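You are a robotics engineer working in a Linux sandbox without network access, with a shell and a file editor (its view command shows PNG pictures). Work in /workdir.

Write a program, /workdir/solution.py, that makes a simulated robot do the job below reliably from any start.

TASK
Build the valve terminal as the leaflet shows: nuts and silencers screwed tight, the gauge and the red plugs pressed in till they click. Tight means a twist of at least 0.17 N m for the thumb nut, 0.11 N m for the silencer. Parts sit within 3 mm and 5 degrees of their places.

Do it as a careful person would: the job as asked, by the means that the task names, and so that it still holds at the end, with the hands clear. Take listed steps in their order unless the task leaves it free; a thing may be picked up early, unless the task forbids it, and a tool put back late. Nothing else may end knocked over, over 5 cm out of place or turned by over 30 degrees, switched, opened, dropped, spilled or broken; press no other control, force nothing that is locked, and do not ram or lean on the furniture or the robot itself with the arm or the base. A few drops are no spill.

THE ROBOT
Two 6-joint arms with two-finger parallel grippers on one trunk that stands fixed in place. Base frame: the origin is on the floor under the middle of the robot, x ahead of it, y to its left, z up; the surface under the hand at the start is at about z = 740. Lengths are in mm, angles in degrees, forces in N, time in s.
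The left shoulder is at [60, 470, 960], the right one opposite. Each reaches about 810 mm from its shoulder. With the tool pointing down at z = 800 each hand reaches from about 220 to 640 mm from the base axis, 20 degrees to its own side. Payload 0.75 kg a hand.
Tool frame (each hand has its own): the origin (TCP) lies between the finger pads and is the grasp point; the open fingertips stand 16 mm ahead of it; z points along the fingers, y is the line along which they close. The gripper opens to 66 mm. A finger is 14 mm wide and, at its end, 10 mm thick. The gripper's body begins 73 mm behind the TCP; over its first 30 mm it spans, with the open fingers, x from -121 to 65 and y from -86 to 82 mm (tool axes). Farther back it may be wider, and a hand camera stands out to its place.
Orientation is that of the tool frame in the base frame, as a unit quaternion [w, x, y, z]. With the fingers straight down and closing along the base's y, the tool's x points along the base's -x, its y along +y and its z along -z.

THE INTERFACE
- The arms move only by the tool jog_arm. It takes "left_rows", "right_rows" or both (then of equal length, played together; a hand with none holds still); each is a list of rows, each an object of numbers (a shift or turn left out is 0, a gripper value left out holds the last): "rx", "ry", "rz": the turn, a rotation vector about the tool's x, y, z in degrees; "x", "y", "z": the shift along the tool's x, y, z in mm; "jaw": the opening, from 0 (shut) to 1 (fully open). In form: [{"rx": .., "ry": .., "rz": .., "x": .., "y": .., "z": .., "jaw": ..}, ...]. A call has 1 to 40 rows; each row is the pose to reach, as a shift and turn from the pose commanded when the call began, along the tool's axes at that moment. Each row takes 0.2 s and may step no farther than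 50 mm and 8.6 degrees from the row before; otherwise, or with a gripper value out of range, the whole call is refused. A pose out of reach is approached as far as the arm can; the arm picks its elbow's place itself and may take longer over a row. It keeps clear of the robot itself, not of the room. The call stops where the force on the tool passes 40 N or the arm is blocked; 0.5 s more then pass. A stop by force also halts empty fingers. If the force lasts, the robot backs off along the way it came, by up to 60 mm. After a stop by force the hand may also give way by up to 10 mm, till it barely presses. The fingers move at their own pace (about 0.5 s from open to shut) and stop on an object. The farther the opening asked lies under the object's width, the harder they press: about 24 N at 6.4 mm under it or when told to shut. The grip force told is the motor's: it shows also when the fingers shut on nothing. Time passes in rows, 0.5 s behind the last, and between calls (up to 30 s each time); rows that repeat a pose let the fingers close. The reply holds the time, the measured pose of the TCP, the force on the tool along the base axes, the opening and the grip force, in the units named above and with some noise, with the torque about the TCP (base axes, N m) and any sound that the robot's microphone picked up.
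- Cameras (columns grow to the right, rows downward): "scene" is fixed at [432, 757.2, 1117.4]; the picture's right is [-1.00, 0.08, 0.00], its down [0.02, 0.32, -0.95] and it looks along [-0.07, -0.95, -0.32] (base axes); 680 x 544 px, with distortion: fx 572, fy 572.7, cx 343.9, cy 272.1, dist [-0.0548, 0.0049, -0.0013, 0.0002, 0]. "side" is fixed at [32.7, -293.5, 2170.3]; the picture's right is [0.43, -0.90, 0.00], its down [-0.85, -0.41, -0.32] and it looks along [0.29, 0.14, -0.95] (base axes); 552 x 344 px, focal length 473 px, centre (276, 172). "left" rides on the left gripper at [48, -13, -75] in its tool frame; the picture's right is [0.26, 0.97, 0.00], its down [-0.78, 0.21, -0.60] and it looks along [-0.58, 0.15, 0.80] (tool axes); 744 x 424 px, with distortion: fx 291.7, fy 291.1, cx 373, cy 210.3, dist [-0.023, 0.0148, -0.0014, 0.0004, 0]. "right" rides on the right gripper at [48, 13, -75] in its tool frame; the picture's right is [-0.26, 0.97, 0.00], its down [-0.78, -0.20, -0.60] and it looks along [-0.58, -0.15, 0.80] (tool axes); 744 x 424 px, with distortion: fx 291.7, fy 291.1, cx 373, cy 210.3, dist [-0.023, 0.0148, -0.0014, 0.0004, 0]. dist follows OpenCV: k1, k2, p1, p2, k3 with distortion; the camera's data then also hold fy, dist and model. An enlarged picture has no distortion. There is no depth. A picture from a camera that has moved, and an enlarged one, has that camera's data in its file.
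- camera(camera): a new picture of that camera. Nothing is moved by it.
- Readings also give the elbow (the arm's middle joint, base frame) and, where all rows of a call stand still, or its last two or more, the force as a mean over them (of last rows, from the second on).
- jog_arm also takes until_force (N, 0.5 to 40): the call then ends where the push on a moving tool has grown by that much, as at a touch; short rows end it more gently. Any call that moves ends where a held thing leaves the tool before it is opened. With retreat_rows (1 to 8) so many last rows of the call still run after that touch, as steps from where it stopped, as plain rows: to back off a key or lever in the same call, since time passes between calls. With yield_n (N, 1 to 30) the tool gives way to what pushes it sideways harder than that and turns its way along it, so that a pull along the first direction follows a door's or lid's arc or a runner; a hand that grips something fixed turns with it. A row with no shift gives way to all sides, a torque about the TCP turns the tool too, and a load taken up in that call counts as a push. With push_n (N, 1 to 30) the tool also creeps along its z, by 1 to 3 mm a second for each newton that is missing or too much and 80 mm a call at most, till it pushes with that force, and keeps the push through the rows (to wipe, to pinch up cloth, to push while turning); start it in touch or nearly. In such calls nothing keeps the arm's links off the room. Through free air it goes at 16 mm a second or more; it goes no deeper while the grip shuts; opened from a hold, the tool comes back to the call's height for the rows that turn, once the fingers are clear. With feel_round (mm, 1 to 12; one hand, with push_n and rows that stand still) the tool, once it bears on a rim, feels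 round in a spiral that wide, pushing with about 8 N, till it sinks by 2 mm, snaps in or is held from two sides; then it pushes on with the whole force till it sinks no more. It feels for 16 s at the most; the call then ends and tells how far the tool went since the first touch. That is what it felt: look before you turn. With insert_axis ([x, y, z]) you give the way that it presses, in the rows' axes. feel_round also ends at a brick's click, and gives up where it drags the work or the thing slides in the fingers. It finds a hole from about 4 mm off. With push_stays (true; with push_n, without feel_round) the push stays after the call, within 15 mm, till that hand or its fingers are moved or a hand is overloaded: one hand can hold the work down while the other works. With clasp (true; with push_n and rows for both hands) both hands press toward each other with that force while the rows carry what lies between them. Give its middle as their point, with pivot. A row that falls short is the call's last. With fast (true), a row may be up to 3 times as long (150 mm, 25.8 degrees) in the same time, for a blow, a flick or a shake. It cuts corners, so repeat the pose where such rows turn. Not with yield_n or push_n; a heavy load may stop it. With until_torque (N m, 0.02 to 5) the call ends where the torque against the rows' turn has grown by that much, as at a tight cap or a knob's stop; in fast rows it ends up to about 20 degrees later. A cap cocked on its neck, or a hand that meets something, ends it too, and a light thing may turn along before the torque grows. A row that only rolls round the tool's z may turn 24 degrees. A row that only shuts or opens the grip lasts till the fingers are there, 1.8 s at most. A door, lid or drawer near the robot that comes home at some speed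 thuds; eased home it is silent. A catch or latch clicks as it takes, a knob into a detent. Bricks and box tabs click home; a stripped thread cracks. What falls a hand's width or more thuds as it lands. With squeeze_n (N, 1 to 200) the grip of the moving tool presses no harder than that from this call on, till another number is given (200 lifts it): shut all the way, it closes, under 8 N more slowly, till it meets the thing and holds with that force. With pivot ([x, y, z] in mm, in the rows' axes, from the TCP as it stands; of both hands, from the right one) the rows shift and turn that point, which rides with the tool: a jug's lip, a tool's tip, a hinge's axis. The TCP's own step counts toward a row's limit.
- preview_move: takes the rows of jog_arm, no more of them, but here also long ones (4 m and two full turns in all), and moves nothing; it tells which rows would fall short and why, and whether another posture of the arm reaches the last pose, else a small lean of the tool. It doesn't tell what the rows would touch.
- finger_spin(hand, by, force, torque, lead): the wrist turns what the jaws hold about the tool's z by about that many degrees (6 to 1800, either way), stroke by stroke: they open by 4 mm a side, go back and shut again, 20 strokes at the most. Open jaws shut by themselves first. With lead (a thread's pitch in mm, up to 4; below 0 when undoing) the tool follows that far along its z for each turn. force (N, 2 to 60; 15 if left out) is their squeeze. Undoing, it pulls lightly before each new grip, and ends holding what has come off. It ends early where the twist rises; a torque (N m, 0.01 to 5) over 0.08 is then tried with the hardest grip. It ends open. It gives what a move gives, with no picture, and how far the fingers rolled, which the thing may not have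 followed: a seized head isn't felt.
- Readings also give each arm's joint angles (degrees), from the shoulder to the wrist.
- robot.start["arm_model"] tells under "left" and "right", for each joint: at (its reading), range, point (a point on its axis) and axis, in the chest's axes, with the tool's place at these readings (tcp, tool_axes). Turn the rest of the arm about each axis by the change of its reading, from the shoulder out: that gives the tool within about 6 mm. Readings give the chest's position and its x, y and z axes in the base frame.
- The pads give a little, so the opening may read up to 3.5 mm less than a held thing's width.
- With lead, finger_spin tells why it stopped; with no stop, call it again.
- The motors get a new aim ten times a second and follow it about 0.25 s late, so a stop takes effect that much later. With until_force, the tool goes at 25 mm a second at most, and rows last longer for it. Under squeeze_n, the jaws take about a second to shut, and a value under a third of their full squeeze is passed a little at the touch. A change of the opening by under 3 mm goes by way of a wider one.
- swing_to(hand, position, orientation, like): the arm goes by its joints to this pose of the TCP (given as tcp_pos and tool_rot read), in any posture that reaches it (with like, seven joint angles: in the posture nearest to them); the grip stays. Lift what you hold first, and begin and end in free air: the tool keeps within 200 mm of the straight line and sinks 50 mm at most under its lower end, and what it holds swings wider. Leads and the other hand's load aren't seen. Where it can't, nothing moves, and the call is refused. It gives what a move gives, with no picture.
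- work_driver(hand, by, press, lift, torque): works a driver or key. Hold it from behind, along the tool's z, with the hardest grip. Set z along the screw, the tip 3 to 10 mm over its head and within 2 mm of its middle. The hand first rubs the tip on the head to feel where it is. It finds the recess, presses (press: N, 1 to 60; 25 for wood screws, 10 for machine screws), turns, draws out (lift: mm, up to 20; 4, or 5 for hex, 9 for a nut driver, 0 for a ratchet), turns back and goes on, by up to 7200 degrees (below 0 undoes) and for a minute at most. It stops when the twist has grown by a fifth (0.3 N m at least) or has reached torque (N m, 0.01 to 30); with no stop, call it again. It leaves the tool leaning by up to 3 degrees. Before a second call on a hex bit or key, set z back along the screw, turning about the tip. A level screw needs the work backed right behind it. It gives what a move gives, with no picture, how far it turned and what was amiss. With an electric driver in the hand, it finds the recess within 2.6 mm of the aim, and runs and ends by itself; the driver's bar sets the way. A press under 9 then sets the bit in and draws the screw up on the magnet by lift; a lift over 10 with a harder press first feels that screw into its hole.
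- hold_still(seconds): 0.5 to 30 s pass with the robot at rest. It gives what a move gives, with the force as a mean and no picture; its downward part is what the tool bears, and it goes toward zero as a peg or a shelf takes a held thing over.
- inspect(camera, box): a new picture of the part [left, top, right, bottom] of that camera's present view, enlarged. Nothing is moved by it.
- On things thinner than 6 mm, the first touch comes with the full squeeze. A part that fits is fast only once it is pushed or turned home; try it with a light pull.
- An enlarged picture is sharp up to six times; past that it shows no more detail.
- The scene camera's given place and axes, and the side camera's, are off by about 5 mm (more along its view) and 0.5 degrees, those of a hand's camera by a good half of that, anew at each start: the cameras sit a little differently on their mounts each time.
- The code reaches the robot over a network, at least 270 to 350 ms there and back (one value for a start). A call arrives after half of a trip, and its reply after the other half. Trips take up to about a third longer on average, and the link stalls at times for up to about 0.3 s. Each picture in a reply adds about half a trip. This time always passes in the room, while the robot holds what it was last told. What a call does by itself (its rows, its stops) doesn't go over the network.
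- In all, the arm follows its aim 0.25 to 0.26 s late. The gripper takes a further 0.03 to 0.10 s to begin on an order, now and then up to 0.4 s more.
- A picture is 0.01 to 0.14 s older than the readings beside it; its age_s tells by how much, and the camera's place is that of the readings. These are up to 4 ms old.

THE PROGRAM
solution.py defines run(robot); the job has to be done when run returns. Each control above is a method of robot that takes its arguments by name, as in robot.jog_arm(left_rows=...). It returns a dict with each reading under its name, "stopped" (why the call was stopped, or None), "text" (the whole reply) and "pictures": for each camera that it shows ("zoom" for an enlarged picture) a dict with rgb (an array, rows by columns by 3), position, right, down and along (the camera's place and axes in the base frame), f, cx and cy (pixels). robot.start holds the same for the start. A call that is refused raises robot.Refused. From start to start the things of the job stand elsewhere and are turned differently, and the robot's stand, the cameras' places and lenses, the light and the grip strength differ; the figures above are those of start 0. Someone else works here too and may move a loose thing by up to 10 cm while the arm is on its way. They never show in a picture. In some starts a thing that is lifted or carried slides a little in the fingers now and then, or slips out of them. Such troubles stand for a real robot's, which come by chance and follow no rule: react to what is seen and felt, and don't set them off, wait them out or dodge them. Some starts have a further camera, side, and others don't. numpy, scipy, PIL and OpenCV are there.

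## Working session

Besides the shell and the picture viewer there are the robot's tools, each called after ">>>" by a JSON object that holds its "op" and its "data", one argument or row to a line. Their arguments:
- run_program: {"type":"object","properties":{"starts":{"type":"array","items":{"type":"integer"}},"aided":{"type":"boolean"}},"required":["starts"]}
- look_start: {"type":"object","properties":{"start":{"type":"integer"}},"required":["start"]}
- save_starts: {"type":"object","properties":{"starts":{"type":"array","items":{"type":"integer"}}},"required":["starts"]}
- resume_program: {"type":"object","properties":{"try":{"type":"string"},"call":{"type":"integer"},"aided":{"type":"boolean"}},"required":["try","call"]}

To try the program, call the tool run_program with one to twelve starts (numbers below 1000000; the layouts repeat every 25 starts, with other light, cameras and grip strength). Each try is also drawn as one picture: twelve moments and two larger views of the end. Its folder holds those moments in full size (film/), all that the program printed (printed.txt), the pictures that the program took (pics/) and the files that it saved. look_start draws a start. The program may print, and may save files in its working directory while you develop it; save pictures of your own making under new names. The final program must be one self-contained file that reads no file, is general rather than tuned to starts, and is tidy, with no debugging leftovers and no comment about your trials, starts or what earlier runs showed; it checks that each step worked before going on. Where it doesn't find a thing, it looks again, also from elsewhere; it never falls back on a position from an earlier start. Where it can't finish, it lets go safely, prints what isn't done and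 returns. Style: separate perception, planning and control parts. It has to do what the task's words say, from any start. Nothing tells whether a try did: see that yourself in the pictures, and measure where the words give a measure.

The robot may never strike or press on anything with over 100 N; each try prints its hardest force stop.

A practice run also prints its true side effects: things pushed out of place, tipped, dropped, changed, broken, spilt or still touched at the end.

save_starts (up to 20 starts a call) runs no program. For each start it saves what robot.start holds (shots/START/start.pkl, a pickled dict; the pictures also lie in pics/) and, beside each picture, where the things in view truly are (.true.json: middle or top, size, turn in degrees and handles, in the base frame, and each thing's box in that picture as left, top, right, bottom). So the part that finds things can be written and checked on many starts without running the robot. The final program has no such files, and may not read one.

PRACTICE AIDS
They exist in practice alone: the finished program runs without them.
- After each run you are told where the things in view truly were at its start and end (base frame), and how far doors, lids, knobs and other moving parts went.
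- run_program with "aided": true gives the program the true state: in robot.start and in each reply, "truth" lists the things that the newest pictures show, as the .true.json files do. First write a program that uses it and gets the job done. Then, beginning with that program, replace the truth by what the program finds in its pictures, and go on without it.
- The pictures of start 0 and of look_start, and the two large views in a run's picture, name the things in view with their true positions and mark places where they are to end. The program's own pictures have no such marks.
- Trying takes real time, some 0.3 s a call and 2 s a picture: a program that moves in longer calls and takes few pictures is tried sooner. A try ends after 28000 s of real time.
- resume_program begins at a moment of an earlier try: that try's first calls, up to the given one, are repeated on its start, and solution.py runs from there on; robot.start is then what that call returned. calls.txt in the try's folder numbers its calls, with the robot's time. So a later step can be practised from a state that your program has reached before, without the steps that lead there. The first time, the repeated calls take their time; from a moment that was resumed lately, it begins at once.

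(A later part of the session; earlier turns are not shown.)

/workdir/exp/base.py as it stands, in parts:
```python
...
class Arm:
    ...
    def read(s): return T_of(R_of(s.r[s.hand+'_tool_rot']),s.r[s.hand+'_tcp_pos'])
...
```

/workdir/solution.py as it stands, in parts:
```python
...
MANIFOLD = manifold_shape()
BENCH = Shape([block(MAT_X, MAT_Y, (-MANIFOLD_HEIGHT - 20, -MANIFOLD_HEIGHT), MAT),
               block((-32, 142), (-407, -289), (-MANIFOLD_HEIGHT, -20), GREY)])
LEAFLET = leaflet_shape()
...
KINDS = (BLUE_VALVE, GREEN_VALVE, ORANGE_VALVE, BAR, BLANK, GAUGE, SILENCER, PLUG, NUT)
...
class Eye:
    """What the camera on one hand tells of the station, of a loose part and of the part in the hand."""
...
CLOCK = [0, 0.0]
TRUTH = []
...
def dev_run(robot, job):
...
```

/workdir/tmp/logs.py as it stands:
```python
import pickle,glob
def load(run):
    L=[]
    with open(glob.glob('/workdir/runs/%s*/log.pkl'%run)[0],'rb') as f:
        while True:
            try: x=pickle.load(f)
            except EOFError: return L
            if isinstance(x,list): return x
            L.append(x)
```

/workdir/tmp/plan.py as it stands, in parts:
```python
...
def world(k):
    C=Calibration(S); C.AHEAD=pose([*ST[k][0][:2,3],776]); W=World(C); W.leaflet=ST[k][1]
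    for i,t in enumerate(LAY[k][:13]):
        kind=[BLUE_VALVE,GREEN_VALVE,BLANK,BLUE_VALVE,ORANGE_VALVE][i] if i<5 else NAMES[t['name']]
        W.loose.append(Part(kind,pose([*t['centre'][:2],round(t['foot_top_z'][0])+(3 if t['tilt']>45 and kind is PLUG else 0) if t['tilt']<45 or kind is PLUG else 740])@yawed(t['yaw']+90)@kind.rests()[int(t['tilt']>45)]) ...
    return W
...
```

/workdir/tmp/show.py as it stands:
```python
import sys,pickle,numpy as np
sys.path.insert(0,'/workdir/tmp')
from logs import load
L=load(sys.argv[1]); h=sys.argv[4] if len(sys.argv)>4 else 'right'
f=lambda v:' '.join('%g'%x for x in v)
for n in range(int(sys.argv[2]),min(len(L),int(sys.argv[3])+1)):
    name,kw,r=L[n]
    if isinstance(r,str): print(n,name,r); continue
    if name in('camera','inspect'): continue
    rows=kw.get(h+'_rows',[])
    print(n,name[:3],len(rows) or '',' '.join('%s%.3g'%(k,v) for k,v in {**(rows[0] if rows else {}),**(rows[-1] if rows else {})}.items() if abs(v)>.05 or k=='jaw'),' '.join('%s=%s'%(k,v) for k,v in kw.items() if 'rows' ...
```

```bash
cd /workdir; ./nt 025_start52 247 326 "arrive|fit|so far" | cut -c1-200 | head -60; echo ......; ./nt 025_start52 476 640 "arrive|fit|so far|steer" | cut -c1-200 | head -70
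```

```text
[247 430] truth seat left blue valve [0.94 -0.73 -1.13] yaw -0.54 tilt 1.0 0 [424.0, -66.0, 799.0] -90.0
[247 430] check the blue valve on place 4 0.0 [-0.03 -0.38 -0.22 0.39 0.9 -0.45]
[247 430] DONE the blue valve on place 4
[250 440] truth loose left orange valve [1.21 -0.28 -0.88] yaw -0.34 tilt 0.07 0 [336.0, 222.0, 763.0] -159.0
[250 440] seen orange valve [1.44 0.47 -0.13 0.06 -0.02 0.66] -0.58
[250 440] pick left 6.87 [-0. 0. 28.6 0. 180. 0.] 22 38.0 [337.31 221.43 768.62] [0. 0. -1.]
[255 448] steer [0.85 -0.16 0.23 0.02 -0.36 -0.72]
[256 450] steer [0.12 0.08 0.54 0.01 -0.35 -0.58]
[257 450] steer [-0.41 -0.88 -0.52 0.07 0.17 -0.59]
[258 452] steer [0.37 -0.99 0.48 0.03 -0.08 -0.69]
[259 453] steer [-0.97 0.88 -0.21 0.7 0.29 -1.02]
[260 454] steer [0.44 -0.13 0.49 0.53 0.26 -1.02]
[262 456] gripped 21.7 22 [0.65 -0.22 0.79 -0.06 -0.59 -0.86]
[266 461] truth held left orange valve [1.11 -0.43 0.71] yaw 0.1 tilt 0.75 0 [337.0, 223.0, 824.0] -159.0
[266 461] held [0.26 -0.36 1.21 -0.15 -1.3 -0.36]
[269 465] truth held left orange valve [1.23 -0.47 -0.19] yaw 0.24 tilt 0.45 1 [340.0, 163.0, 822.0] -120.0
[269 465] held [-0.03 0.06 -0.03 -0.02 -0.2 0.29]
[274 474] steer [0.62 -0.75 0.22 0. -0.27 -0.11]
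[275 476] steer [-0.62 0.03 -2.59 0.42 -0.02 -0.36]
[275 476] set down 0.44
[284 497] truth loose right orange valve [-0.36 -0.67 -0.33] yaw -0.22 tilt 0.62 0 [340.0, 162.0, 763.0] -120.0
[284 497] seen orange valve [-0.66 -0.97 -0.17 -0.03 -0.28 -0.58] -0.3
[284 497] pick right 4.5 [-0. -5.55 31.61 -110.4 110.4 29.58] 54 66.0 [337.07 156.48 771.95] [0.25 0.42 -0.87]
[290 508] steer [0.6 1.19 2.01 0.23 -0.08 0.03]
[291 509] steer [1.2 2.31 4.51 0.73 -0.2 0.02]
[292 510] steer [-0.29 -1.29 -2.91 -0.41 0.35 -0.02]
[293 511] steer [-0.49 -2.09 -2.09 -0.85 0.38 -0.04]
[293 511] TROUBLE the orange valve on place 5 the right fingers met something on their way down
[314 569] leaflet [791.72 -39.55 739.73] 1.35 0.78
[314 569] match orange valve [340.64 161.69 762.4] [0. 0. 1.] -30.0 3679.03 0.8 0.81
[314 569] match clamp bar [641.35 59.64 744.75] [0. 0. 1.] 174.75 7301.4 0.87 0.85
[314 569] match blanking block [658.58 216.13 756.43] [0. 0. 1.] 115.0 4732.63 0.81 0.78
[314 569] match gauge [336.72 -321.39 757.15] [0. 0. 1.] 0.0 2869.76 0.78 0.79
[314 569] match silencer [640.48 -186.12 762.23] [0. 0. 1.] 0.0 1307.95 0.8 0.78
[314 569] match silencer [558.83 -92.51 762.23] [0. 0. 1.] 0.0 1262.26 0.77 0.75
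[314 569] match red plug [456.55 -461.62 745.75] [1. 0. 0.] 75.0 642.46 0.78 0.75
[314 569] match red plug [510.83 -481.32 753.23] [0. 0. 1.] 0.0 390.46 0.7 0.68
[314 569] match thumb nut [508.02 -48.32 748.9] [0. 0. 1.] 0.0 1441.15 0.81 0.82
[314 569] match thumb nut [545.36 -195. 748.9] [0. 0. 1.] 0.0 1331.5 0.75 0.78
[314 569] stock [('orange valve', 341.0, 162.0, 762.0), ('clamp bar', 641.0, 60.0, 745.0), ('blanking block', 659.0, 216.0, 756.0), ('gauge', 337.0, -321.0, 757.0), ('silencer', 640.0, -186.0, 762.0),
[318 595] truth loose right orange valve [0.13 -0.25 -1.07] yaw 0.19 tilt 0.46 0 [340.0, 162.0, 763.0] -120.0
[318 595] seen orange valve [-0.29 -0.22 -0.47 -0.04 -0.46 0.19] -0.97
[318 595] pick right 4.41 [-0. -5.55 31.61 -110.4 110.4 29.58] 54 66.0 [337.58 156.82 771.84] [0.25 0.43 -0.87]
[323 605] steer [0.9 2.74 6.11 0.85 -0.2 0.28]
[324 606] steer [0.11 -0.35 -1.52 -0.08 0.22 0.23]
[325 607] steer [-0.79 -1.75 -3.28 -0.53 0.53 0.12]
[325 607] TROUBLE the orange valve on place 5 the right fingers met something on their way down
......
[476 884] truth seat left blanking block [1.64 -0.32 -1.23] yaw 0.26 tilt 0.46 0 [424.0, -38.0, 793.0] -91.0
[476 884] check the blanking block on place 3 0.0 [0.5 0.03 -0.45 0.52 0.12 -0.68]
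[476 884] DONE the blanking block on place 3
[479 889] truth seat left blue valve [1.18 -0.69 -1.46] yaw -0.53 tilt 0.91 0 [424.0, 18.0, 799.0] -89.0
[479 889] check the blue valve on place 1 0.0 [-0.16 -0.12 -0.64 0.56 0.79 0.53]
[483 904] truth seat right green valve [0.64 -0.31 -1.66] yaw 0.48 tilt 0.4 0 [424.0, -10.0, 799.0] -90.0
[483 904] check the green valve on place 2 0.0 [-0.09 -0.16 -0.77 0.25 -0.36 0.6]
[486 908] truth seat right blue valve [0.62 -0.41 1.44] yaw -0.0 tilt 0.98 0 [424.0, -66.0, 799.0] -90.0
[486 908] check the blue valve on place 4 0.0 [-0.16 -0.02 2.09 0.88 -0.42 0.06]
[489 914] truth seat right blue valve [1.19 -0.32 -2.28] yaw 0.51 tilt 2.06 0 [424.0, -66.0, 799.0] -90.0
[489 914] check the blue valve on place 4 0.0 [-0.39 0.23 -1.69 0.49 2.03 0.56]
[492 919] truth seat right orange valve [1.43 -0.13 -1.68] yaw 0.28 tilt 0.38 0 [424.0, -94.0, 799.0] -90.0
[492 919] check the orange valve on place 5 0.0 [0.3 0.01 -1.13 -0.1 0.34 0.33]
[497 937] truth loose left clamp bar [1.76 -0.8 -0.69] yaw 179.78 tilt 0.16 0 [639.0, 60.0, 745.0] -95.0
[497 937] seen clamp bar [0.33 -0.04 -0.44 0.16 0.02 0.03] -1.0
[497 937] pick left 20.0 [-0. -13.01 16.18 -95.85 95.85 47.27] 16 66.0 [627.7 67.53 756.43] [0.33 -0.72 -0.61]
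[508 955] gripped 15.3 16 [0.92 0.09 0.7 -0.83 -2.85 -0.24]
[511 960] truth held left clamp bar [-0.3 2.86 -0.34] yaw 179.82 tilt 0.14 1 [635.0, 54.0, 808.0] -64.0
[511 960] held [1.13 -0.8 -0.22 0. -2.55 0.3]
[511 960] TROUBLE the clamp bar over the studs there is no place for the clamp bar as it is held
[515 968] truth held left clamp bar [-0.44 -0.56 3.04] yaw -179.75 tilt 54.92 55 [416.0, 224.0, 883.0] 0.0
[515 968] held [0.28 -0.15 -0.58 -0.1 -0.13 0.1]
[521 978] set down 1.54
[544 1032] leaflet [793.58 -38.49 739.86] 1.17 0.78
[544 1032] match clamp bar [390.2 221.29 744.88] [0. 0. 1.] 90.75 7025.0 0.77 0.75
[544 1032] match gauge [336.86 -322.45 757.28] [0. 0. 1.] 0.0 2878.76 0.79 0.79
[544 1032] match silencer [640.58 -185.85 762.36] [0. 0. 1.] 0.0 1294.55 0.79 0.77
[544 1032] match silencer [558.92 -92.53 762.36] [0. 0. 1.] 0.0 1262.45 0.77 0.75
[544 1032] match red plug [457.06 -461. 745.88] [1. 0. 0.] 77.5 646.31 0.79 0.75
[544 1032] match red plug [511.23 -481.47 753.36] [0. 0. 1.] 0.0 396.18 0.71 0.7
[544 1032] match thumb nut [508.25 -48.1 749.03] [0. 0. 1.] 0.0 1366.52 0.81 0.8
[544 1032] match thumb nut [544.99 -195.13 749.03] [0. 0. 1.] 0.0 1322.68 0.75 0.76
[544 1032] stock [('clamp bar', 390.0, 221.0, 745.0), ('gauge', 337.0, -322.0, 757.0), ('silencer', 641.0, -186.0, 762.0), ('silencer', 559.0, -93.0, 762.0), ('red plug', 457.0, -461.0, 746.0), ('red 
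[547 1048] truth loose left clamp bar [2.36 -0.57 -0.07] yaw 0.32 tilt 0.19 0 [389.0, 222.0, 745.0] 0.0
[547 1048] seen clamp bar [0.14 -1.16 0.05 -0.06 -0.18 -0.43] -0.22
[547 1048] pick left 5.2 [-0. 6.28 21.35 114.93 114.93 -22.86] 16 32.0 [385.06 221.34 761.47] [0.38 0.01 -0.92]
[556 1062] gripped 15.4 16 [0.71 1.26 0.45 -0.1 -0.18 -0.07]
[559 1066] truth held left clamp bar [3.07 -0.39 -1.64] yaw -0.24 tilt 1.23 0 [389.0, 224.0, 805.0] 1.0
[559 1066] held [-0.4 -0.89 -1.24 0.6 0.47 -0.33]
[563 1076] truth held left clamp bar [1.4 -1.67 -1.35] yaw -0.18 tilt 0.56 1 [413.0, -37.0, 857.0] -90.0
[563 1076] held [0.56 0.05 -0.24 0.28 -0.27 -0.1]
[569 1085] set 19.5 26.91 [-0.17 2.01 -26.91 0.53 0.06 0.08]
[572 1088] truth held left clamp bar [2.26 -2.13 -1.17] yaw 0.1 tilt 0.39 1 [414.0, -35.0, 862.0] -90.0
[572 1088] held [0.44 0.07 -0.18 0.24 -0.1 -0.09]
[582 1101] set 19.5 19.15 [-0. 2.02 -19.15 0.66 -0.1 0.14]
[583 1102] set -2 13.77 [0. 2.17 -13.77 0.82 0.06 0.09]
[586 1106] truth held left clamp bar [1.19 -2.24 -1.78] yaw 0.18 tilt 0.88 1 [416.0, -36.0, 864.0] -90.0
[586 1106] held [0.58 0.11 -0.04 0.32 -0.37 -0.09]
[594 1116] set 19.5 23.31 [-0.61 0.39 -23.31 0.38 -0.2 -0.1]
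[597 1119] truth held left clamp bar [1.66 -2.44 -1.37] yaw 0.07 tilt 0.91 1 [414.0, -35.0, 860.0] -90.0
[597 1119] held [0.54 0.16 0.05 0.38 -0.3 -0.08]
[607 1132] set 19.5 23.05 [0.06 1.96 -23.05 1.3 -0.19 0.02]
[611 1137] truth held left clamp bar [1.3 -3.36 -0.86] yaw -0.19 tilt 1.47 2 [414.0, -33.0, 859.0] -90.0
[611 1137] held [0.72 0.09 0.1 0.27 -1.26 -0.17]
[617 1146] set 19.5 27.25 [-1.43 2.29 -27.25 0.74 -0.06 -0.02]
[620 1149] truth held left clamp bar [1.48 -3.96 -1.13] yaw -0.28 tilt 0.78 1 [415.0, -35.0, 863.0] -90.0
[620 1149] held [0.15 0.06 -0.1 0.26 -0. -0.09]
[631 1163] set 19.5 23.08 [-0.88 0.71 -23.08 0.7 -0.11 -0.06]
[631 1163] TROUBLE the clamp bar over the studs the clamp bar does not go in
[636 1172] truth held left clamp bar [-0.24 -1.35 -1.] yaw 0.0 tilt 0.49 2 [417.0, 225.0, 806.0] -150.0
[636 1172] held [-0.52 0.12 0.48 0.21 -0.24 -0.08]
```

View /workdir/runs/025_start52/film.png

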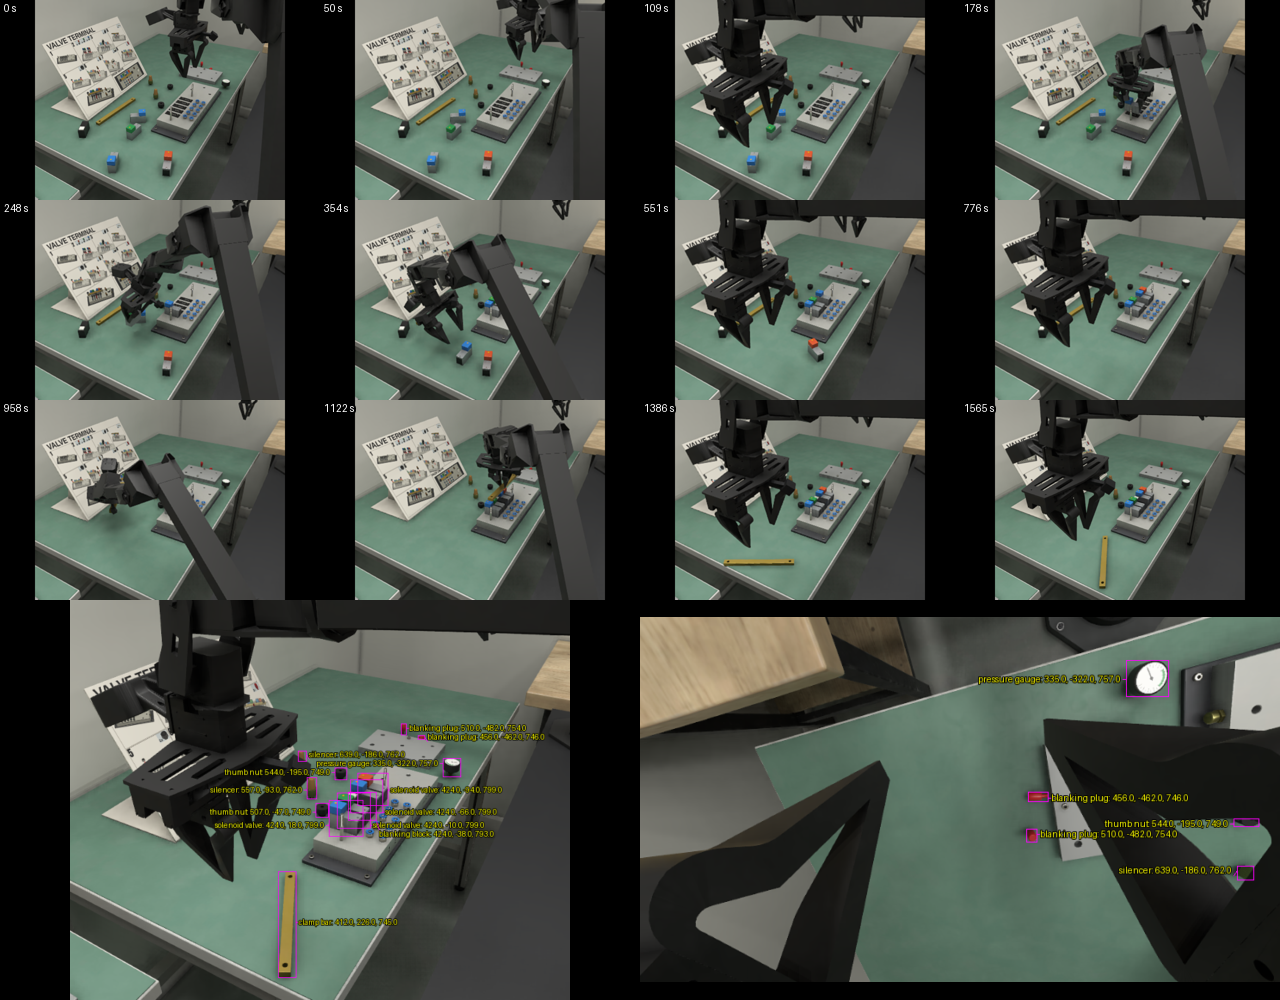

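```bash
cd /workdir; ./nt 025_start52 559 608 "so far" | cut -c1-200 | head -70; ./py tmp/show.py 025_start52 561 584 left | cut -c1-170
```

```text
[559 1066] fit clamp bar 0.99 380 [1.14 -0.29 -1.22 -0.47 -0.68 -0.08]
[559 1066] truth held left clamp bar [3.07 -0.39 -1.64] yaw -0.24 tilt 1.23 0 [389.0, 224.0, 805.0] 1.0
[559 1066] held [-0.4 -0.89 -1.24 0.6 0.47 -0.33]
[563 1076] fit manifold 0.89 449 [-0.3 -0.01 -0.15 -0. -0.08 -0.01]
[563 1076] fit clamp bar 0.96 379 [0.06 -0.51 -0.04 0.27 -0.3 0.01]
[563 1076] truth held left clamp bar [1.4 -1.67 -1.35] yaw -0.18 tilt 0.56 1 [413.0, -37.0, 857.0] -90.0
[563 1076] held [0.56 0.05 -0.24 0.28 -0.27 -0.1]
[565 1080] arrive [0.19 -1.01 1.37 -0.28 0.04 0.17] [0.01 0.04 0.11 -0.18 0.07 -0.12] [0.18 0.49 0.03 -0.4 0.35 0.08]
[566 1081] steer [0.2 -1.24 2.58 -0.6 -0.34 -0.08]
[567 1082] steer [-0.32 -0.03 1.51 -0.03 -0.05 0.09]
[568 1082] fit manifold 0.86 438 [-0.18 -0.1 -0.09 -0.03 -0.05 0.01]
[569 1085] steer [-0.17 2.01 -3.38 0.53 0.06 0.08]
[569 1085] set 19.5 26.91 [-0.17 2.01 -26.91 0.53 0.06 0.08]
[572 1088] fit manifold 0.89 456 [0.04 -0.22 -0.09 -0.02 -0.05 0.02]
[572 1088] fit clamp bar 0.96 378 [0.03 -0.44 -0. 0.1 -0.26 0.]
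[572 1088] truth held left clamp bar [2.26 -2.13 -1.17] yaw 0.1 tilt 0.39 1 [414.0, -35.0, 862.0] -90.0
[572 1088] held [0.44 0.07 -0.18 0.24 -0.1 -0.09]
[574 1092] arrive [-0.31 -0.67 0.97 0.12 -0.05 -0.05] [-0.11 -0.09 0.38 0.2 -0.31 -0.2] [0.06 0.36 0.3 -0.02 -0.03 -0.]
[575 1093] steer [0.27 -0.77 1.84 -0.14 -0.27 0.07]
[576 1094] steer [-0.44 0.38 -1.06 0.27 -0.02 0.09]
[577 1095] steer [-0.46 -0.12 -0.1 0.29 -0.03 0.]
[578 1096] steer [0.91 -1.47 2.19 -0.14 -0.43 0.08]
[579 1096] fit manifold 0.85 449 [0.02 -0.12 -0.1 -0.04 -0.07 0.01]
[580 1099] steer [0.34 -0.43 0.12 -0.01 -0.51 -0.25]
[581 1100] steer [-1.26 1.78 -2.1 0.57 -0.23 -0.07]
[582 1101] steer [-0. 2.02 1.39 0.66 -0.1 0.14]
[582 1101] set 19.5 19.15 [-0. 2.02 -19.15 0.66 -0.1 0.14]
[583 1102] steer [0. 2.17 -6.25 0.82 0.06 0.09]
[583 1102] set -2 13.77 [0. 2.17 -13.77 0.82 0.06 0.09]
[586 1106] fit manifold 0.91 455 [-0.27 -0.08 -0.07 -0.01 -0.05 0.]
[586 1106] fit clamp bar 0.97 381 [0.02 -0.41 0.14 0.37 -0.33 0.03]
[586 1106] truth held left clamp bar [1.19 -2.24 -1.78] yaw 0.18 tilt 0.88 1 [416.0, -36.0, 864.0] -90.0
[586 1106] held [0.58 0.11 -0.04 0.32 -0.37 -0.09]
[588 1109] arrive [-0.35 -0.44 0.88 -0. -0.08 0.15] [-0.1 0.12 -0.05 0.14 0.06 -0.27] [0.07 0.56 -0.13 -0.08 0.34 -0.07]
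[589 1110] steer [-0.5 -1.05 0.69 -0.01 -0.11 -0.03]
[590 1112] steer [0.48 0.55 -0.13 0.25 -0.33 0.09]
[591 1113] steer [0.32 -0.22 0.79 0.34 -0.27 -0.02]
[592 1113] fit manifold 0.83 445 [-0.23 -0.08 -0.11 -0.02 -0.05 0.02]
[593 1115] steer [0.39 -0.85 1.28 -0.02 -0.48 -0.21]
[594 1116] steer [-0.61 0.39 -2.77 0.38 -0.2 -0.1]
[594 1116] set 19.5 23.31 [-0.61 0.39 -23.31 0.38 -0.2 -0.1]
[597 1119] fit manifold 0.9 451 [0.12 -0.03 -0.2 -0.01 -0.08 -0.]
[597 1119] fit clamp bar 0.97 379 [0. -0.36 0.21 0.3 -0.38 0.06]
[597 1119] truth held left clamp bar [1.66 -2.44 -1.37] yaw 0.07 tilt 0.91 1 [414.0, -35.0, 860.0] -90.0
[597 1119] held [0.54 0.16 0.05 0.38 -0.3 -0.08]
[599 1123] arrive [-0.18 -0.52 0.82 -0.06 -0.14 0.07] [-0.08 0.12 -0.08 0.1 0.14 -0.14] [0.09 0.57 -0.16 -0.12 0.42 0.06]
[600 1124] steer [-0.11 -0.93 0.06 -0.06 -0.14 0.05]
[601 1125] steer [-0.3 -0.86 1.13 -0.14 -0.25 -0.09]
[602 1127] steer [-0.3 -0.55 1.84 0.19 -0.07 -0.06]
[603 1127] fit manifold 0.83 444 [-0.24 0.03 -0.08 -0.06 -0.05 0.01]
[604 1129] steer [-0.08 1.65 -1.84 0.71 -0.3 -0.1]
[605 1130] steer [0.27 1.88 -1.07 0.79 -0.31 0.23]
[606 1131] steer [0.13 2.06 -2.1 1.28 -0.33 0.14]
[607 1132] steer [0.06 1.96 -2.2 1.3 -0.19 0.02]
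[607 1132] set 19.5 23.05 [0.06 1.96 -23.05 1.3 -0.19 0.02]
561 jog 28 x-38.9 y-252 z-28.1 rx35.4 ry2.24 rz83.8  | 412.4 -30.1 877.2 F -15.8 20 -1.7 T 0.12 -0.02 -0.03 w 15.4 q5 -45.4 
562 jog 2 x5.41 y-1.38 z8.53 rx0.228 ry0.367 rz-0.206  | 413 -31.3 873 F 3.1 -4.1 5.1 T 0.38 0.18 -0.11 w 15.4 q5 -45.7 
564 swi    | 412.3 -31.8 877.5 F -0.4 2 -8.4 T -0.34 -0.18 0.09 w 15.4 q5 -45.3 
565 swi    | 412.9 -28.6 867.1 F 3 -4.6 4.5 T 0.35 0.18 -0.15 w 15.4 q5 -46.4 
566 swi    | 413 -28.5 859.6 F -4.9 5.2 2.8 T 0.42 0.22 -0.15 w 15.4 q5 -46.4 
567 swi    | 413.4 -29.5 856.5 F 3.7 -4.1 3.7 T 0.38 0.22 -0.12 w 15.4 q5 -46.9 
569 swi    | 413.3 -31.4 854.4 F 2.4 -4.5 3.8 T 0.37 0.2 -0.13 w 15.4 q5 -47.4 
570 jog 4 x-22.1 y3.62 z-46.9 rx-1.87 ry-1.74 rz0.777  | 414.1 -29.6 874.1 F -0.3 -0.4 -9 T -0.32 -0.22 0.12 w 15.4 q5 -46.4 
571 jog 2 x1.75 y0.0579 z-0.737 rx0.0655 ry0.56 rz-0.123  | 414.6 -28.8 877.3 F -4.3 4.7 -8.2 T -0.37 -0.2 0.11 w 15.4 q5 -45.8 
573 swi    | 412.8 -31.2 884 F 4.4 -2.7 -6.4 T -0.1 0.01 0.03 w 15.4 q5 -45.3 
574 swi    | 413.8 -28.5 872.6 F 3.7 -3 4.7 T 0.33 0.2 -0.11 w 15.4 q5 -46.4 
575 swi    | 413.3 -28.5 862.8 F -8.9 8.2 0.4 T -0.19 -0.19 0.06 w 15.4 q5 -46.8 
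576 swi    | 413.9 -29.5 861.2 F 4.7 -4.2 4.6 T 0.37 0.23 -0.12 w 15.4 q5 -47.2 
577 swi    | 413.9 -29 859.1 F 4.2 -4.6 4.8 T 0.4 0.23 -0.12 w 15.4 q5 -47.2 
578 swi    | 412.7 -27.8 855.9 F -11.5 13.4 -0.5 T -0.33 -0.17 0.14 w 15.4 q5 -47.3 
580 swi    | 413.2 -28.7 850.4 F -11.4 13.5 2.1 T 0.4 0.22 -0.15 w 15.4 q5 -47.2 
581 swi    | 414.7 -30.7 850.2 F -1 2.2 4.6 T 0.25 0.36 -0.1 w 15.4 q5 -47.7 
582 swi    | 413.4 -30.9 846.6 F 7.7 -10.8 3.5 T 0.28 0.23 -0.16 w 15.4 q5 -48.1 
583 swi    | 413.3 -31 841.2 F 4.9 -6.4 6.2 T 0.3 0.16 -0.01 w 15.4 q5 -48.6 
584 jog 6 x-31.2 y3.81 z-63 rx-2.26 ry-2.6 rz0.733  | 413.9 -30.8 875.3 F -1.4 1.9 -8.9 T -0.33 -0.2 0.1 w 15.4 q5 -46.6 
```

```bash
cd /workdir; tail -qn1 runs/025_start*/notes.txt; ls -la runs/025_start*/log.pkl; df -h /workdir | tail -1; free -g | head -2; nproc; cat py; cat src/10* | head -240
```

```text
[1038 1874] CPU 171.54
[1442 2659] CPU 351.8
[830 1564] CPU 230.17
[1434 2764] CPU 334.1
[1376 2598] CPU 314.24
[948 1689] CPU 228.82
[1525 2990] CPU 320.0
[983 1818] CPU 187.7
[914 1685] CPU 161.19
[1051 2067] CPU 289.17
[938 1719] CPU 172.43
[1308 2423] CPU 251.53
-rw-r--r-- 1 agent agent  68023763 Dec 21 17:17 runs/025_start50/log.pkl
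-rw-r--r-- 1 agent agent 120879199 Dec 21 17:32 runs/025_start51/log.pkl
-rw-r--r-- 1 agent agent  83306893 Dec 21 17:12 runs/025_start52/log.pkl
-rw-r--r-- 1 agent agent 125857822 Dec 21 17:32 runs/025_start54/log.pkl
-rw-r--r-- 1 agent agent 115550994 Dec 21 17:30 runs/025_start56/log.pkl
-rw-r--r-- 1 agent agent  95055734 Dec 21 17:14 runs/025_start58/log.pkl
-rw-r--r-- 1 agent agent 116283698 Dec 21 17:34 runs/025_start60/log.pkl
-rw-r--r-- 1 agent agent  72993803 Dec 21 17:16 runs/025_start61/log.pkl
-rw-r--r-- 1 agent agent  66862565 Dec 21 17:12 runs/025_start62/log.pkl
-rw-r--r-- 1 agent agent  99263696 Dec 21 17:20 runs/025_start63/log.pkl
-rw-r--r-- 1 agent agent  70184315 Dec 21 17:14 runs/025_start65/log.pkl
-rw-r--r-- 1 agent agent  94800297 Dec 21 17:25 runs/025_start66/log.pkl
/dev/vda        252G  4.2G   78G   6% /
               total        used        free      shared  buff/cache   available
Mem:               3           0           3           0           0           3
2
#!/bin/bash
cd /workdir; PYTHONPATH=$PYTHONPATH:/workdir exec python3 "$@"
import functools
import itertools
from dataclasses import dataclass

import cv2
import numpy as np
from scipy.ndimage import maximum_filter1d, uniform_filter1d
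from scipy.optimize import nnls
from scipy.spatial.transform import Rotation


# ======================================================================================
# Geometry: poses are 4 x 4 matrices; lengths in mm, angles in degrees
# ======================================================================================

X, Y, Z = np.eye(3)


def turn(vector):
    """Rotation matrix of a rotation vector in degrees."""
    return cv2.Rodrigues(np.radians(np.asarray(vector, float)))[0]


def turn_vector(rotation):
    return np.degrees(Rotation.from_matrix(rotation).as_rotvec())


def about(axis, angles):
    """Rotation matrices about a unit axis, one for each angle."""
    angles = np.radians(angles)[..., None, None]
    return (np.cos(angles) * np.eye(3) + np.sin(angles) * np.cross(np.eye(3), axis)
            + (1 - np.cos(angles)) * np.outer(axis, axis))


def pose(position=(0, 0, 0), rotation=np.eye(3)):
    result = np.zeros(np.broadcast_shapes(np.shape(position)[:-1], rotation.shape[:-2]) + (4, 4))
    result[..., :3, :3], result[..., :3, 3], result[..., 3, 3] = rotation, position, 1
    return result


def turned(axis, angles):
    return pose(rotation=about(axis, angles))


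def yawed(angles):
    return turned(Z, angles)


def inverse(frame):
    back = frame[:3, :3].T
    return pose(-back @ frame[:3, 3], back)


def apply(frames, points):
    """Points given in a frame, or in each of a stack of frames, as seen from outside."""
    points = np.asarray(points, float) @ np.swapaxes(frames[..., :3, :3], -1, -2)
    return points + (frames[:3, 3] if frames.ndim == 2 else frames[:, None, :3, 3])


def moved(frame, shift):
    return pose(shift) @ frame


def raised(frame, height):
    return moved(frame, np.multiply.outer(height, Z))


def twist_pose(twist):
    """Pose of six numbers: a shift and a rotation vector."""
    return pose(twist[:3], turn(twist[3:]))


def pose_twist(frame):
    return np.r_[frame[:3, 3], turn_vector(frame[:3, :3])]


def adjoint(frame):
    """Turns a small twist in `frame` into the same motion in the frame that it is given in."""
    result = np.kron(np.eye(2), frame[:3, :3])
    result[:3, 3:] = np.radians(np.cross(frame[:3, 3], frame[:3, :3].T).T)
    return result


def spread(*deviations):
    return np.diag(np.square(deviations))


def unit(vector):
    return vector / np.maximum(np.linalg.norm(vector, axis=-1, keepdims=True), 1e-9)


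def angle_between(a, b):
    return float(np.degrees(np.arccos(np.clip(unit(a) @ unit(b), -1, 1))))


def heading(vector):
    return float(np.degrees(np.arctan2(vector[1], vector[0])))


def wrap(angle):
    return (angle + 180.0) % 360.0 - 180.0


def turn_between(a, b):
    """The smallest turn that brings direction a onto direction b, as a rotation matrix."""
    axis = np.cross(a, b)
    return turn(angle_between(a, b) * (unit(axis) if np.linalg.norm(axis) > 1e-9 else Y))


def grid(*lines):
    """All combinations of the values, one to a row."""
    return np.stack(np.meshgrid(*lines, indexing="ij"), -1).reshape(-1, len(lines)).astype(float)


def span(reach, step):
    return np.arange(-round(reach / step), round(reach / step) + 1) * step


@dataclass
class Solid:
    """A convex piece between two parallel polygons whose corners run anticlockwise about z."""
    bottom: np.ndarray
    top: np.ndarray
    colour: tuple
    painted: bool = False


def rectangle(x, y, z):
    return np.array([[x[0], y[0], z], [x[1], y[0], z], [x[1], y[1], z], [x[0], y[1], z]], float)


def circle(radius, z, at=(0, 0), corners=24):
    angles = np.arange(corners) * 2 * np.pi / corners
    radius = radius * 2 / (1 + np.cos(np.pi / corners))
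    return np.c_[at[0] + radius * np.cos(angles), at[1] + radius * np.sin(angles), np.full(corners, z)]


def block(x, y, z, colour):
    return Solid(rectangle(x, y, z[0]), rectangle(x, y, z[1]), colour)


def rod(radius, z, colour, at=(0, 0), top_radius=None, corners=24):
    return Solid(circle(radius, z[0], at, corners), circle(top_radius or radius, z[1], at, corners), colour)


def paint(outline, colour):
    """A flat mark, such as a gasket or the mouth of a hole, on a level face."""
    return Solid(outline - 0.02 * Z, outline + 0.05 * Z, colour, painted=True)


class Shape:
    """A union of convex solids that casts rays and lists its visible edges."""

    def __init__(self, solids):
        self.solids = solids
        most = max(len(solid.top) for solid in solids) + 2
        planes, ends, sides, owners = [], [], [], []
        for index, solid in enumerate(solids):
            low, high = solid.bottom, solid.top
            count = len(low)
            this, after = np.arange(count), (np.arange(count) + 1) % count
            normals = np.r_[unit(np.cross(low[after] - low, high - low)), [-Z, Z]]
            faces = np.c_[normals, -np.sum(normals * np.r_[low, low[:1], high[:1]], axis=1)]
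            planes.append(faces[np.minimum(np.arange(most), count + 1)])
            lid = np.full(count, count + 1)
            groups = [(high, high[after], lid if solid.painted else this, lid)]
            if not solid.painted:
                groups += [(low, low[after], this, lid - 1), (low[after], high[after], this, after)]
            for start, end, first, second in groups:
                ends.append(np.stack([start, end], 1))
                sides.append(np.stack([faces[first], faces[second]], 1))
                owners.append(np.full(count, index))
        self.planes = np.array(planes)
        self.edge_ends, self.edge_sides, self.edge_owner = map(np.concatenate, (ends, sides, owners))
        bend = np.sum(self.edge_sides[:, 0, :3] * self.edge_sides[:, 1, :3], axis=1)
        self.edge_sharp = (bend < 0.5) | (bend > 0.99999)
        corners = [np.r_[solid.bottom, solid.top] for solid in solids]
        self.corners = np.concatenate(corners)
        self.centres = np.array([points.mean(0) for points in corners])
        self.radii = np.array([np.linalg.norm(points - points.mean(0), axis=1).max() for points in corners])
        self.colours = np.array([solid.colour for solid in solids], float)
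        self.middle = (self.corners.min(0) + self.corners.max(0)) / 2
        self.radius = float(np.linalg.norm(self.corners - self.middle, axis=1).max())

    def cast(self, origin, rays):
        """For each ray: the multiple of it at which it first hits, the solid hit and the normal there."""
        depth = np.full(len(rays), np.inf)
        solid = np.full(len(rays), -1)
        normal = np.zeros((len(rays), 3))
        towards = self.centres - origin
        ahead = unit(rays) @ towards.T
        ray, piece = np.nonzero((np.sum(towards ** 2, 1) - ahead ** 2 < self.radii ** 2) & (ahead > -self.radii))
        if len(ray) == 0:
            return depth, solid, normal
        height = (self.planes[..., :3] @ origin + self.planes[..., 3])[piece]
        slope = np.einsum("nfk,nk->nf", self.planes[piece, :, :3], rays[ray])
        slope[slope == 0] = 1e-12
        crossing = -height / slope
        entries = np.where(slope < 0, crossing, -np.inf)
        face = entries.argmax(1)
        enter = entries[np.arange(len(face)), face]
        hit = np.nonzero((enter < np.where(slope > 0, crossing, np.inf).min(1)) & (enter > 0))[0]
        hit = hit[np.argsort(-enter[hit])]
        depth[ray[hit]] = enter[hit]
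        solid[ray[hit]] = piece[hit]
        normal[ray[hit]] = self.planes[piece[hit], face[hit], :3]
        return depth, solid, normal

    def facing_edges(self, eye):
        """Indices of the outline and of the sharp edges that face the eye."""
        facing = self.edge_sides[..., :3] @ eye + self.edge_sides[..., 3] > 0
        return np.nonzero((facing[:, 0] != facing[:, 1]) | (facing.all(1) & self.edge_sharp))[0]


def skin(solids, step):
    """The solids' corners and points all over their faces, about `step` apart."""
    def between(first, last):
        return np.linspace(first, last, int(np.linalg.norm(last - first, axis=-1).max() * 2 / step) + 2).reshape(-1, 3)

    points = [np.r_[solid.bottom, solid.top] for solid in solids if len(solid.top) == 4]
    corners = sum(map(len, points))
    for solid in solids:
        count = int(np.linalg.norm(solid.bottom - np.roll(solid.bottom, 1, axis=0), axis=1).max() * 2 / step) + 2
        bottom, top = (np.linspace(ring, np.roll(ring, 1, axis=0), count).reshape(-1, 3)
                       for ring in (solid.bottom, solid.top))
        points += [between(bottom, top), between(bottom, bottom.mean(0)), between(top, top.mean(0))]
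    points = np.concatenate(points)
    return points[np.union1d(np.arange(corners), np.unique(np.round(points / step), axis=0, return_index=True)[1])]


@dataclass
class Body:
    shape: Shape
    frame: np.ndarray
```

```bash
cd /workdir; mkdir -p tmp/snap; cat > tmp/snap.py <<'EOF'
import sys,os
run=sys.argv[1]
exec(open(f'/workdir/runs/{run}/solution.py').read())
REPLAY=(sys.argv[1],10**9)
NAMES={id(MANIFOLD):'manifold',id(BENCH):'bench',id(LEAFLET):'leaflet',**{id(k.shape):k.name for k in KINDS}}
LAST={}
_fp=Eye._fit_part
def fp(self,kind,guess,doubts,axes,others,slack):
    r=_fp(self,kind,guess,doubts,axes,others,slack)
    LAST.update(guess=guess,doubts=doubts,axes=axes,slack=slack,others=[(NAMES[id(b.shape)],b.frame) for b in others],raw=r)
    return r
Eye._fit_part=fp
_st=Eye.station
def st(self,held=()):
    r=_st(self,held); LAST['seen_station']=(CLOCK[0],r); return r
Eye.station=st
_nt=note_truth
def note_truth(tag,kind,frame,eye):
    _nt(tag,kind,frame,eye)
    d=dict(LAST,tag=tag,kind=kind.name,call=CLOCK[0],run=run,hand=eye.hand,camera=eye.camera,tool=eye.arm.tool,opening=eye.arm.opening,frame=frame,
           station=eye.world.station,truth=list(TRUTH),pics=[(cv2.imencode('.png',p.rgb)[1],p.f,p.centre) for p in eye.pictures])
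    pickle.dump(d,open('/workdir/tmp/snap/%s_%04d_%s_%s.pkl'%(run,CLOCK[0],tag,kind.name.split()[-1]),'wb'))
dev_run(None,job)
print(run,CLOCK)
EOF
export OMP_NUM_THREADS=1 OPENBLAS_NUM_THREADS=1; (for s in 52 58 60 54 61 63; do ./py tmp/snap.py 025_start$s; done > tmp/snap1.log 2>&1 &) ; (for s in 51 56 50 62 65 66; do ./py tmp/snap.py 025_start$s; done > tmp/snap2.log 2>&1 &) ; ./nt 025_start62 657 730 "fit|so far|arrive" | cut -c1-220
```

```text
[657 1194] truth seat right thumb nut [5.05 -2.25 -0.69] yaw -63.65 tilt 1.14 0 [414.0, -178.0, 831.0] -27.0
[657 1194] check the thumb nut on the right stud 5.58 [0.42 -0.18 5.44 0.37 -1.11 -0.3]
[657 1194] DONE the thumb nut on the right stud
[663 1215] steer [-0.59 -0.16 0.82 -0.15 0.11 0.23]
[664 1216] steer [0.91 0.42 3.03 0.16 -0.52 0.24]
[666 1218] hold [0.93 0.83 2.8 0.16 -0.52 0.25] 24.0
[668 1225] spin 323.83 22 323.46 False 6.29 0.06 [-0.18 1.35 3.] 24.0
[671 1233] back [-0.66 1.46 5.71 0.28 -0.12 0.12] -0.02
[674 1236] steer [0.32 0.04 -0.03 -0.22 -0.04 0.36]
[675 1237] steer [0.93 1.43 5.11 0.23 -0.73 0.36]
[677 1240] hold [0.41 0.63 2.49 0.08 -0.66 0.36] 23.9
[679 1245] spin 323.79 22 322.96 False 5.39 0.05 [-0.29 0.85 2.89] 23.8
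[682 1253] back [-2.19 -0.13 -0.83 -0.22 0.33 0.25] -0.01
[683 1255] hold [-1.29 -0.64 -0.93 -0.29 0.19 0.11] 23.2
[685 1261] spin 323.97 22 323.01 False 4.49 0.04 [-0.81 -1.45 -0.54] 23.2
[688 1269] back [-1.47 0.17 -0.72 -0.11 0.36 0.26] -0.03
[689 1270] hold [-0.99 -0.44 -0.72 -0.15 0.11 0.25] 23.6
[690 1274] spin 323.8 22 322.83 False 3.6 -0.02 [-0.68 -0.63 -0.63] 23.6
[693 1283] back [-1.09 -1.33 -5.66 -0.69 0.3 0.26] -0.04
[696 1286] steer [0.53 1.04 3.91 0.24 -0.37 0.25]
[697 1287] steer [0.84 1.05 6.41 0.27 -0.48 0.27]
[699 1290] hold [0.84 0.56 7.19 -0.02 -0.33 0.28] 23.6
[700 1292] TEXT jog_arm stopped in row 8 (right hand): the force on the tool passed its limit at 40 N (the readings are from after the stop); the commanded pose is now the measured one
[701 1293] TROUBLE the thumb nut on the right stud the right arm did not get where it should (stopped in row 8 (right hand): the force on the tool passed its limit at 40 N (the readings are from after the stop); the comm
[708 1304] truth seat right thumb nut [6.23 -2.12 1.31] yaw 0.76 tilt 1.13 0 [414.0, 2.0, 827.0] -91.0
[708 1304] check the thumb nut on the left stud 3.6 [0.22 -0.17 3.73 0.51 -1.19 0.32]
[713 1319] steer [0.83 1.83 4.29 0.43 -0.66 0.35]
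[714 1320] steer [0.72 0.93 0.69 0.32 -0.69 0.36]
[716 1323] hold [0.41 0.43 -0.76 0.18 -0.62 0.36] 23.5
[717 1327] spin 323.77 22 323.22 False 2.83 -0.01 [-0.18 0.95 -1.26] 23.5
[720 1335] back [-0.25 1.17 3.75 0.27 -0.11 0.37] -0.05
[723 1339] steer [-0.59 -0.35 -0.02 -0.02 0.04 0.1]
[724 1340] steer [0.65 1.36 5.22 0.3 -0.22 0.12]
[726 1342] hold [0.55 0.77 4.84 0.05 -0.18 0.13] 23.5
[727 1346] TEXT jog_arm stopped in row 10 (right hand): the force on the tool passed its limit at 40 N (the readings are from after the stop); the commanded pose is now the measured one
[728 1347] TROUBLE the thumb nut on the right stud the right arm did not get where it should (stopped in row 10 (right hand): the force on the tool passed its limit at 40 N (the readings are from after the stop); the com
```

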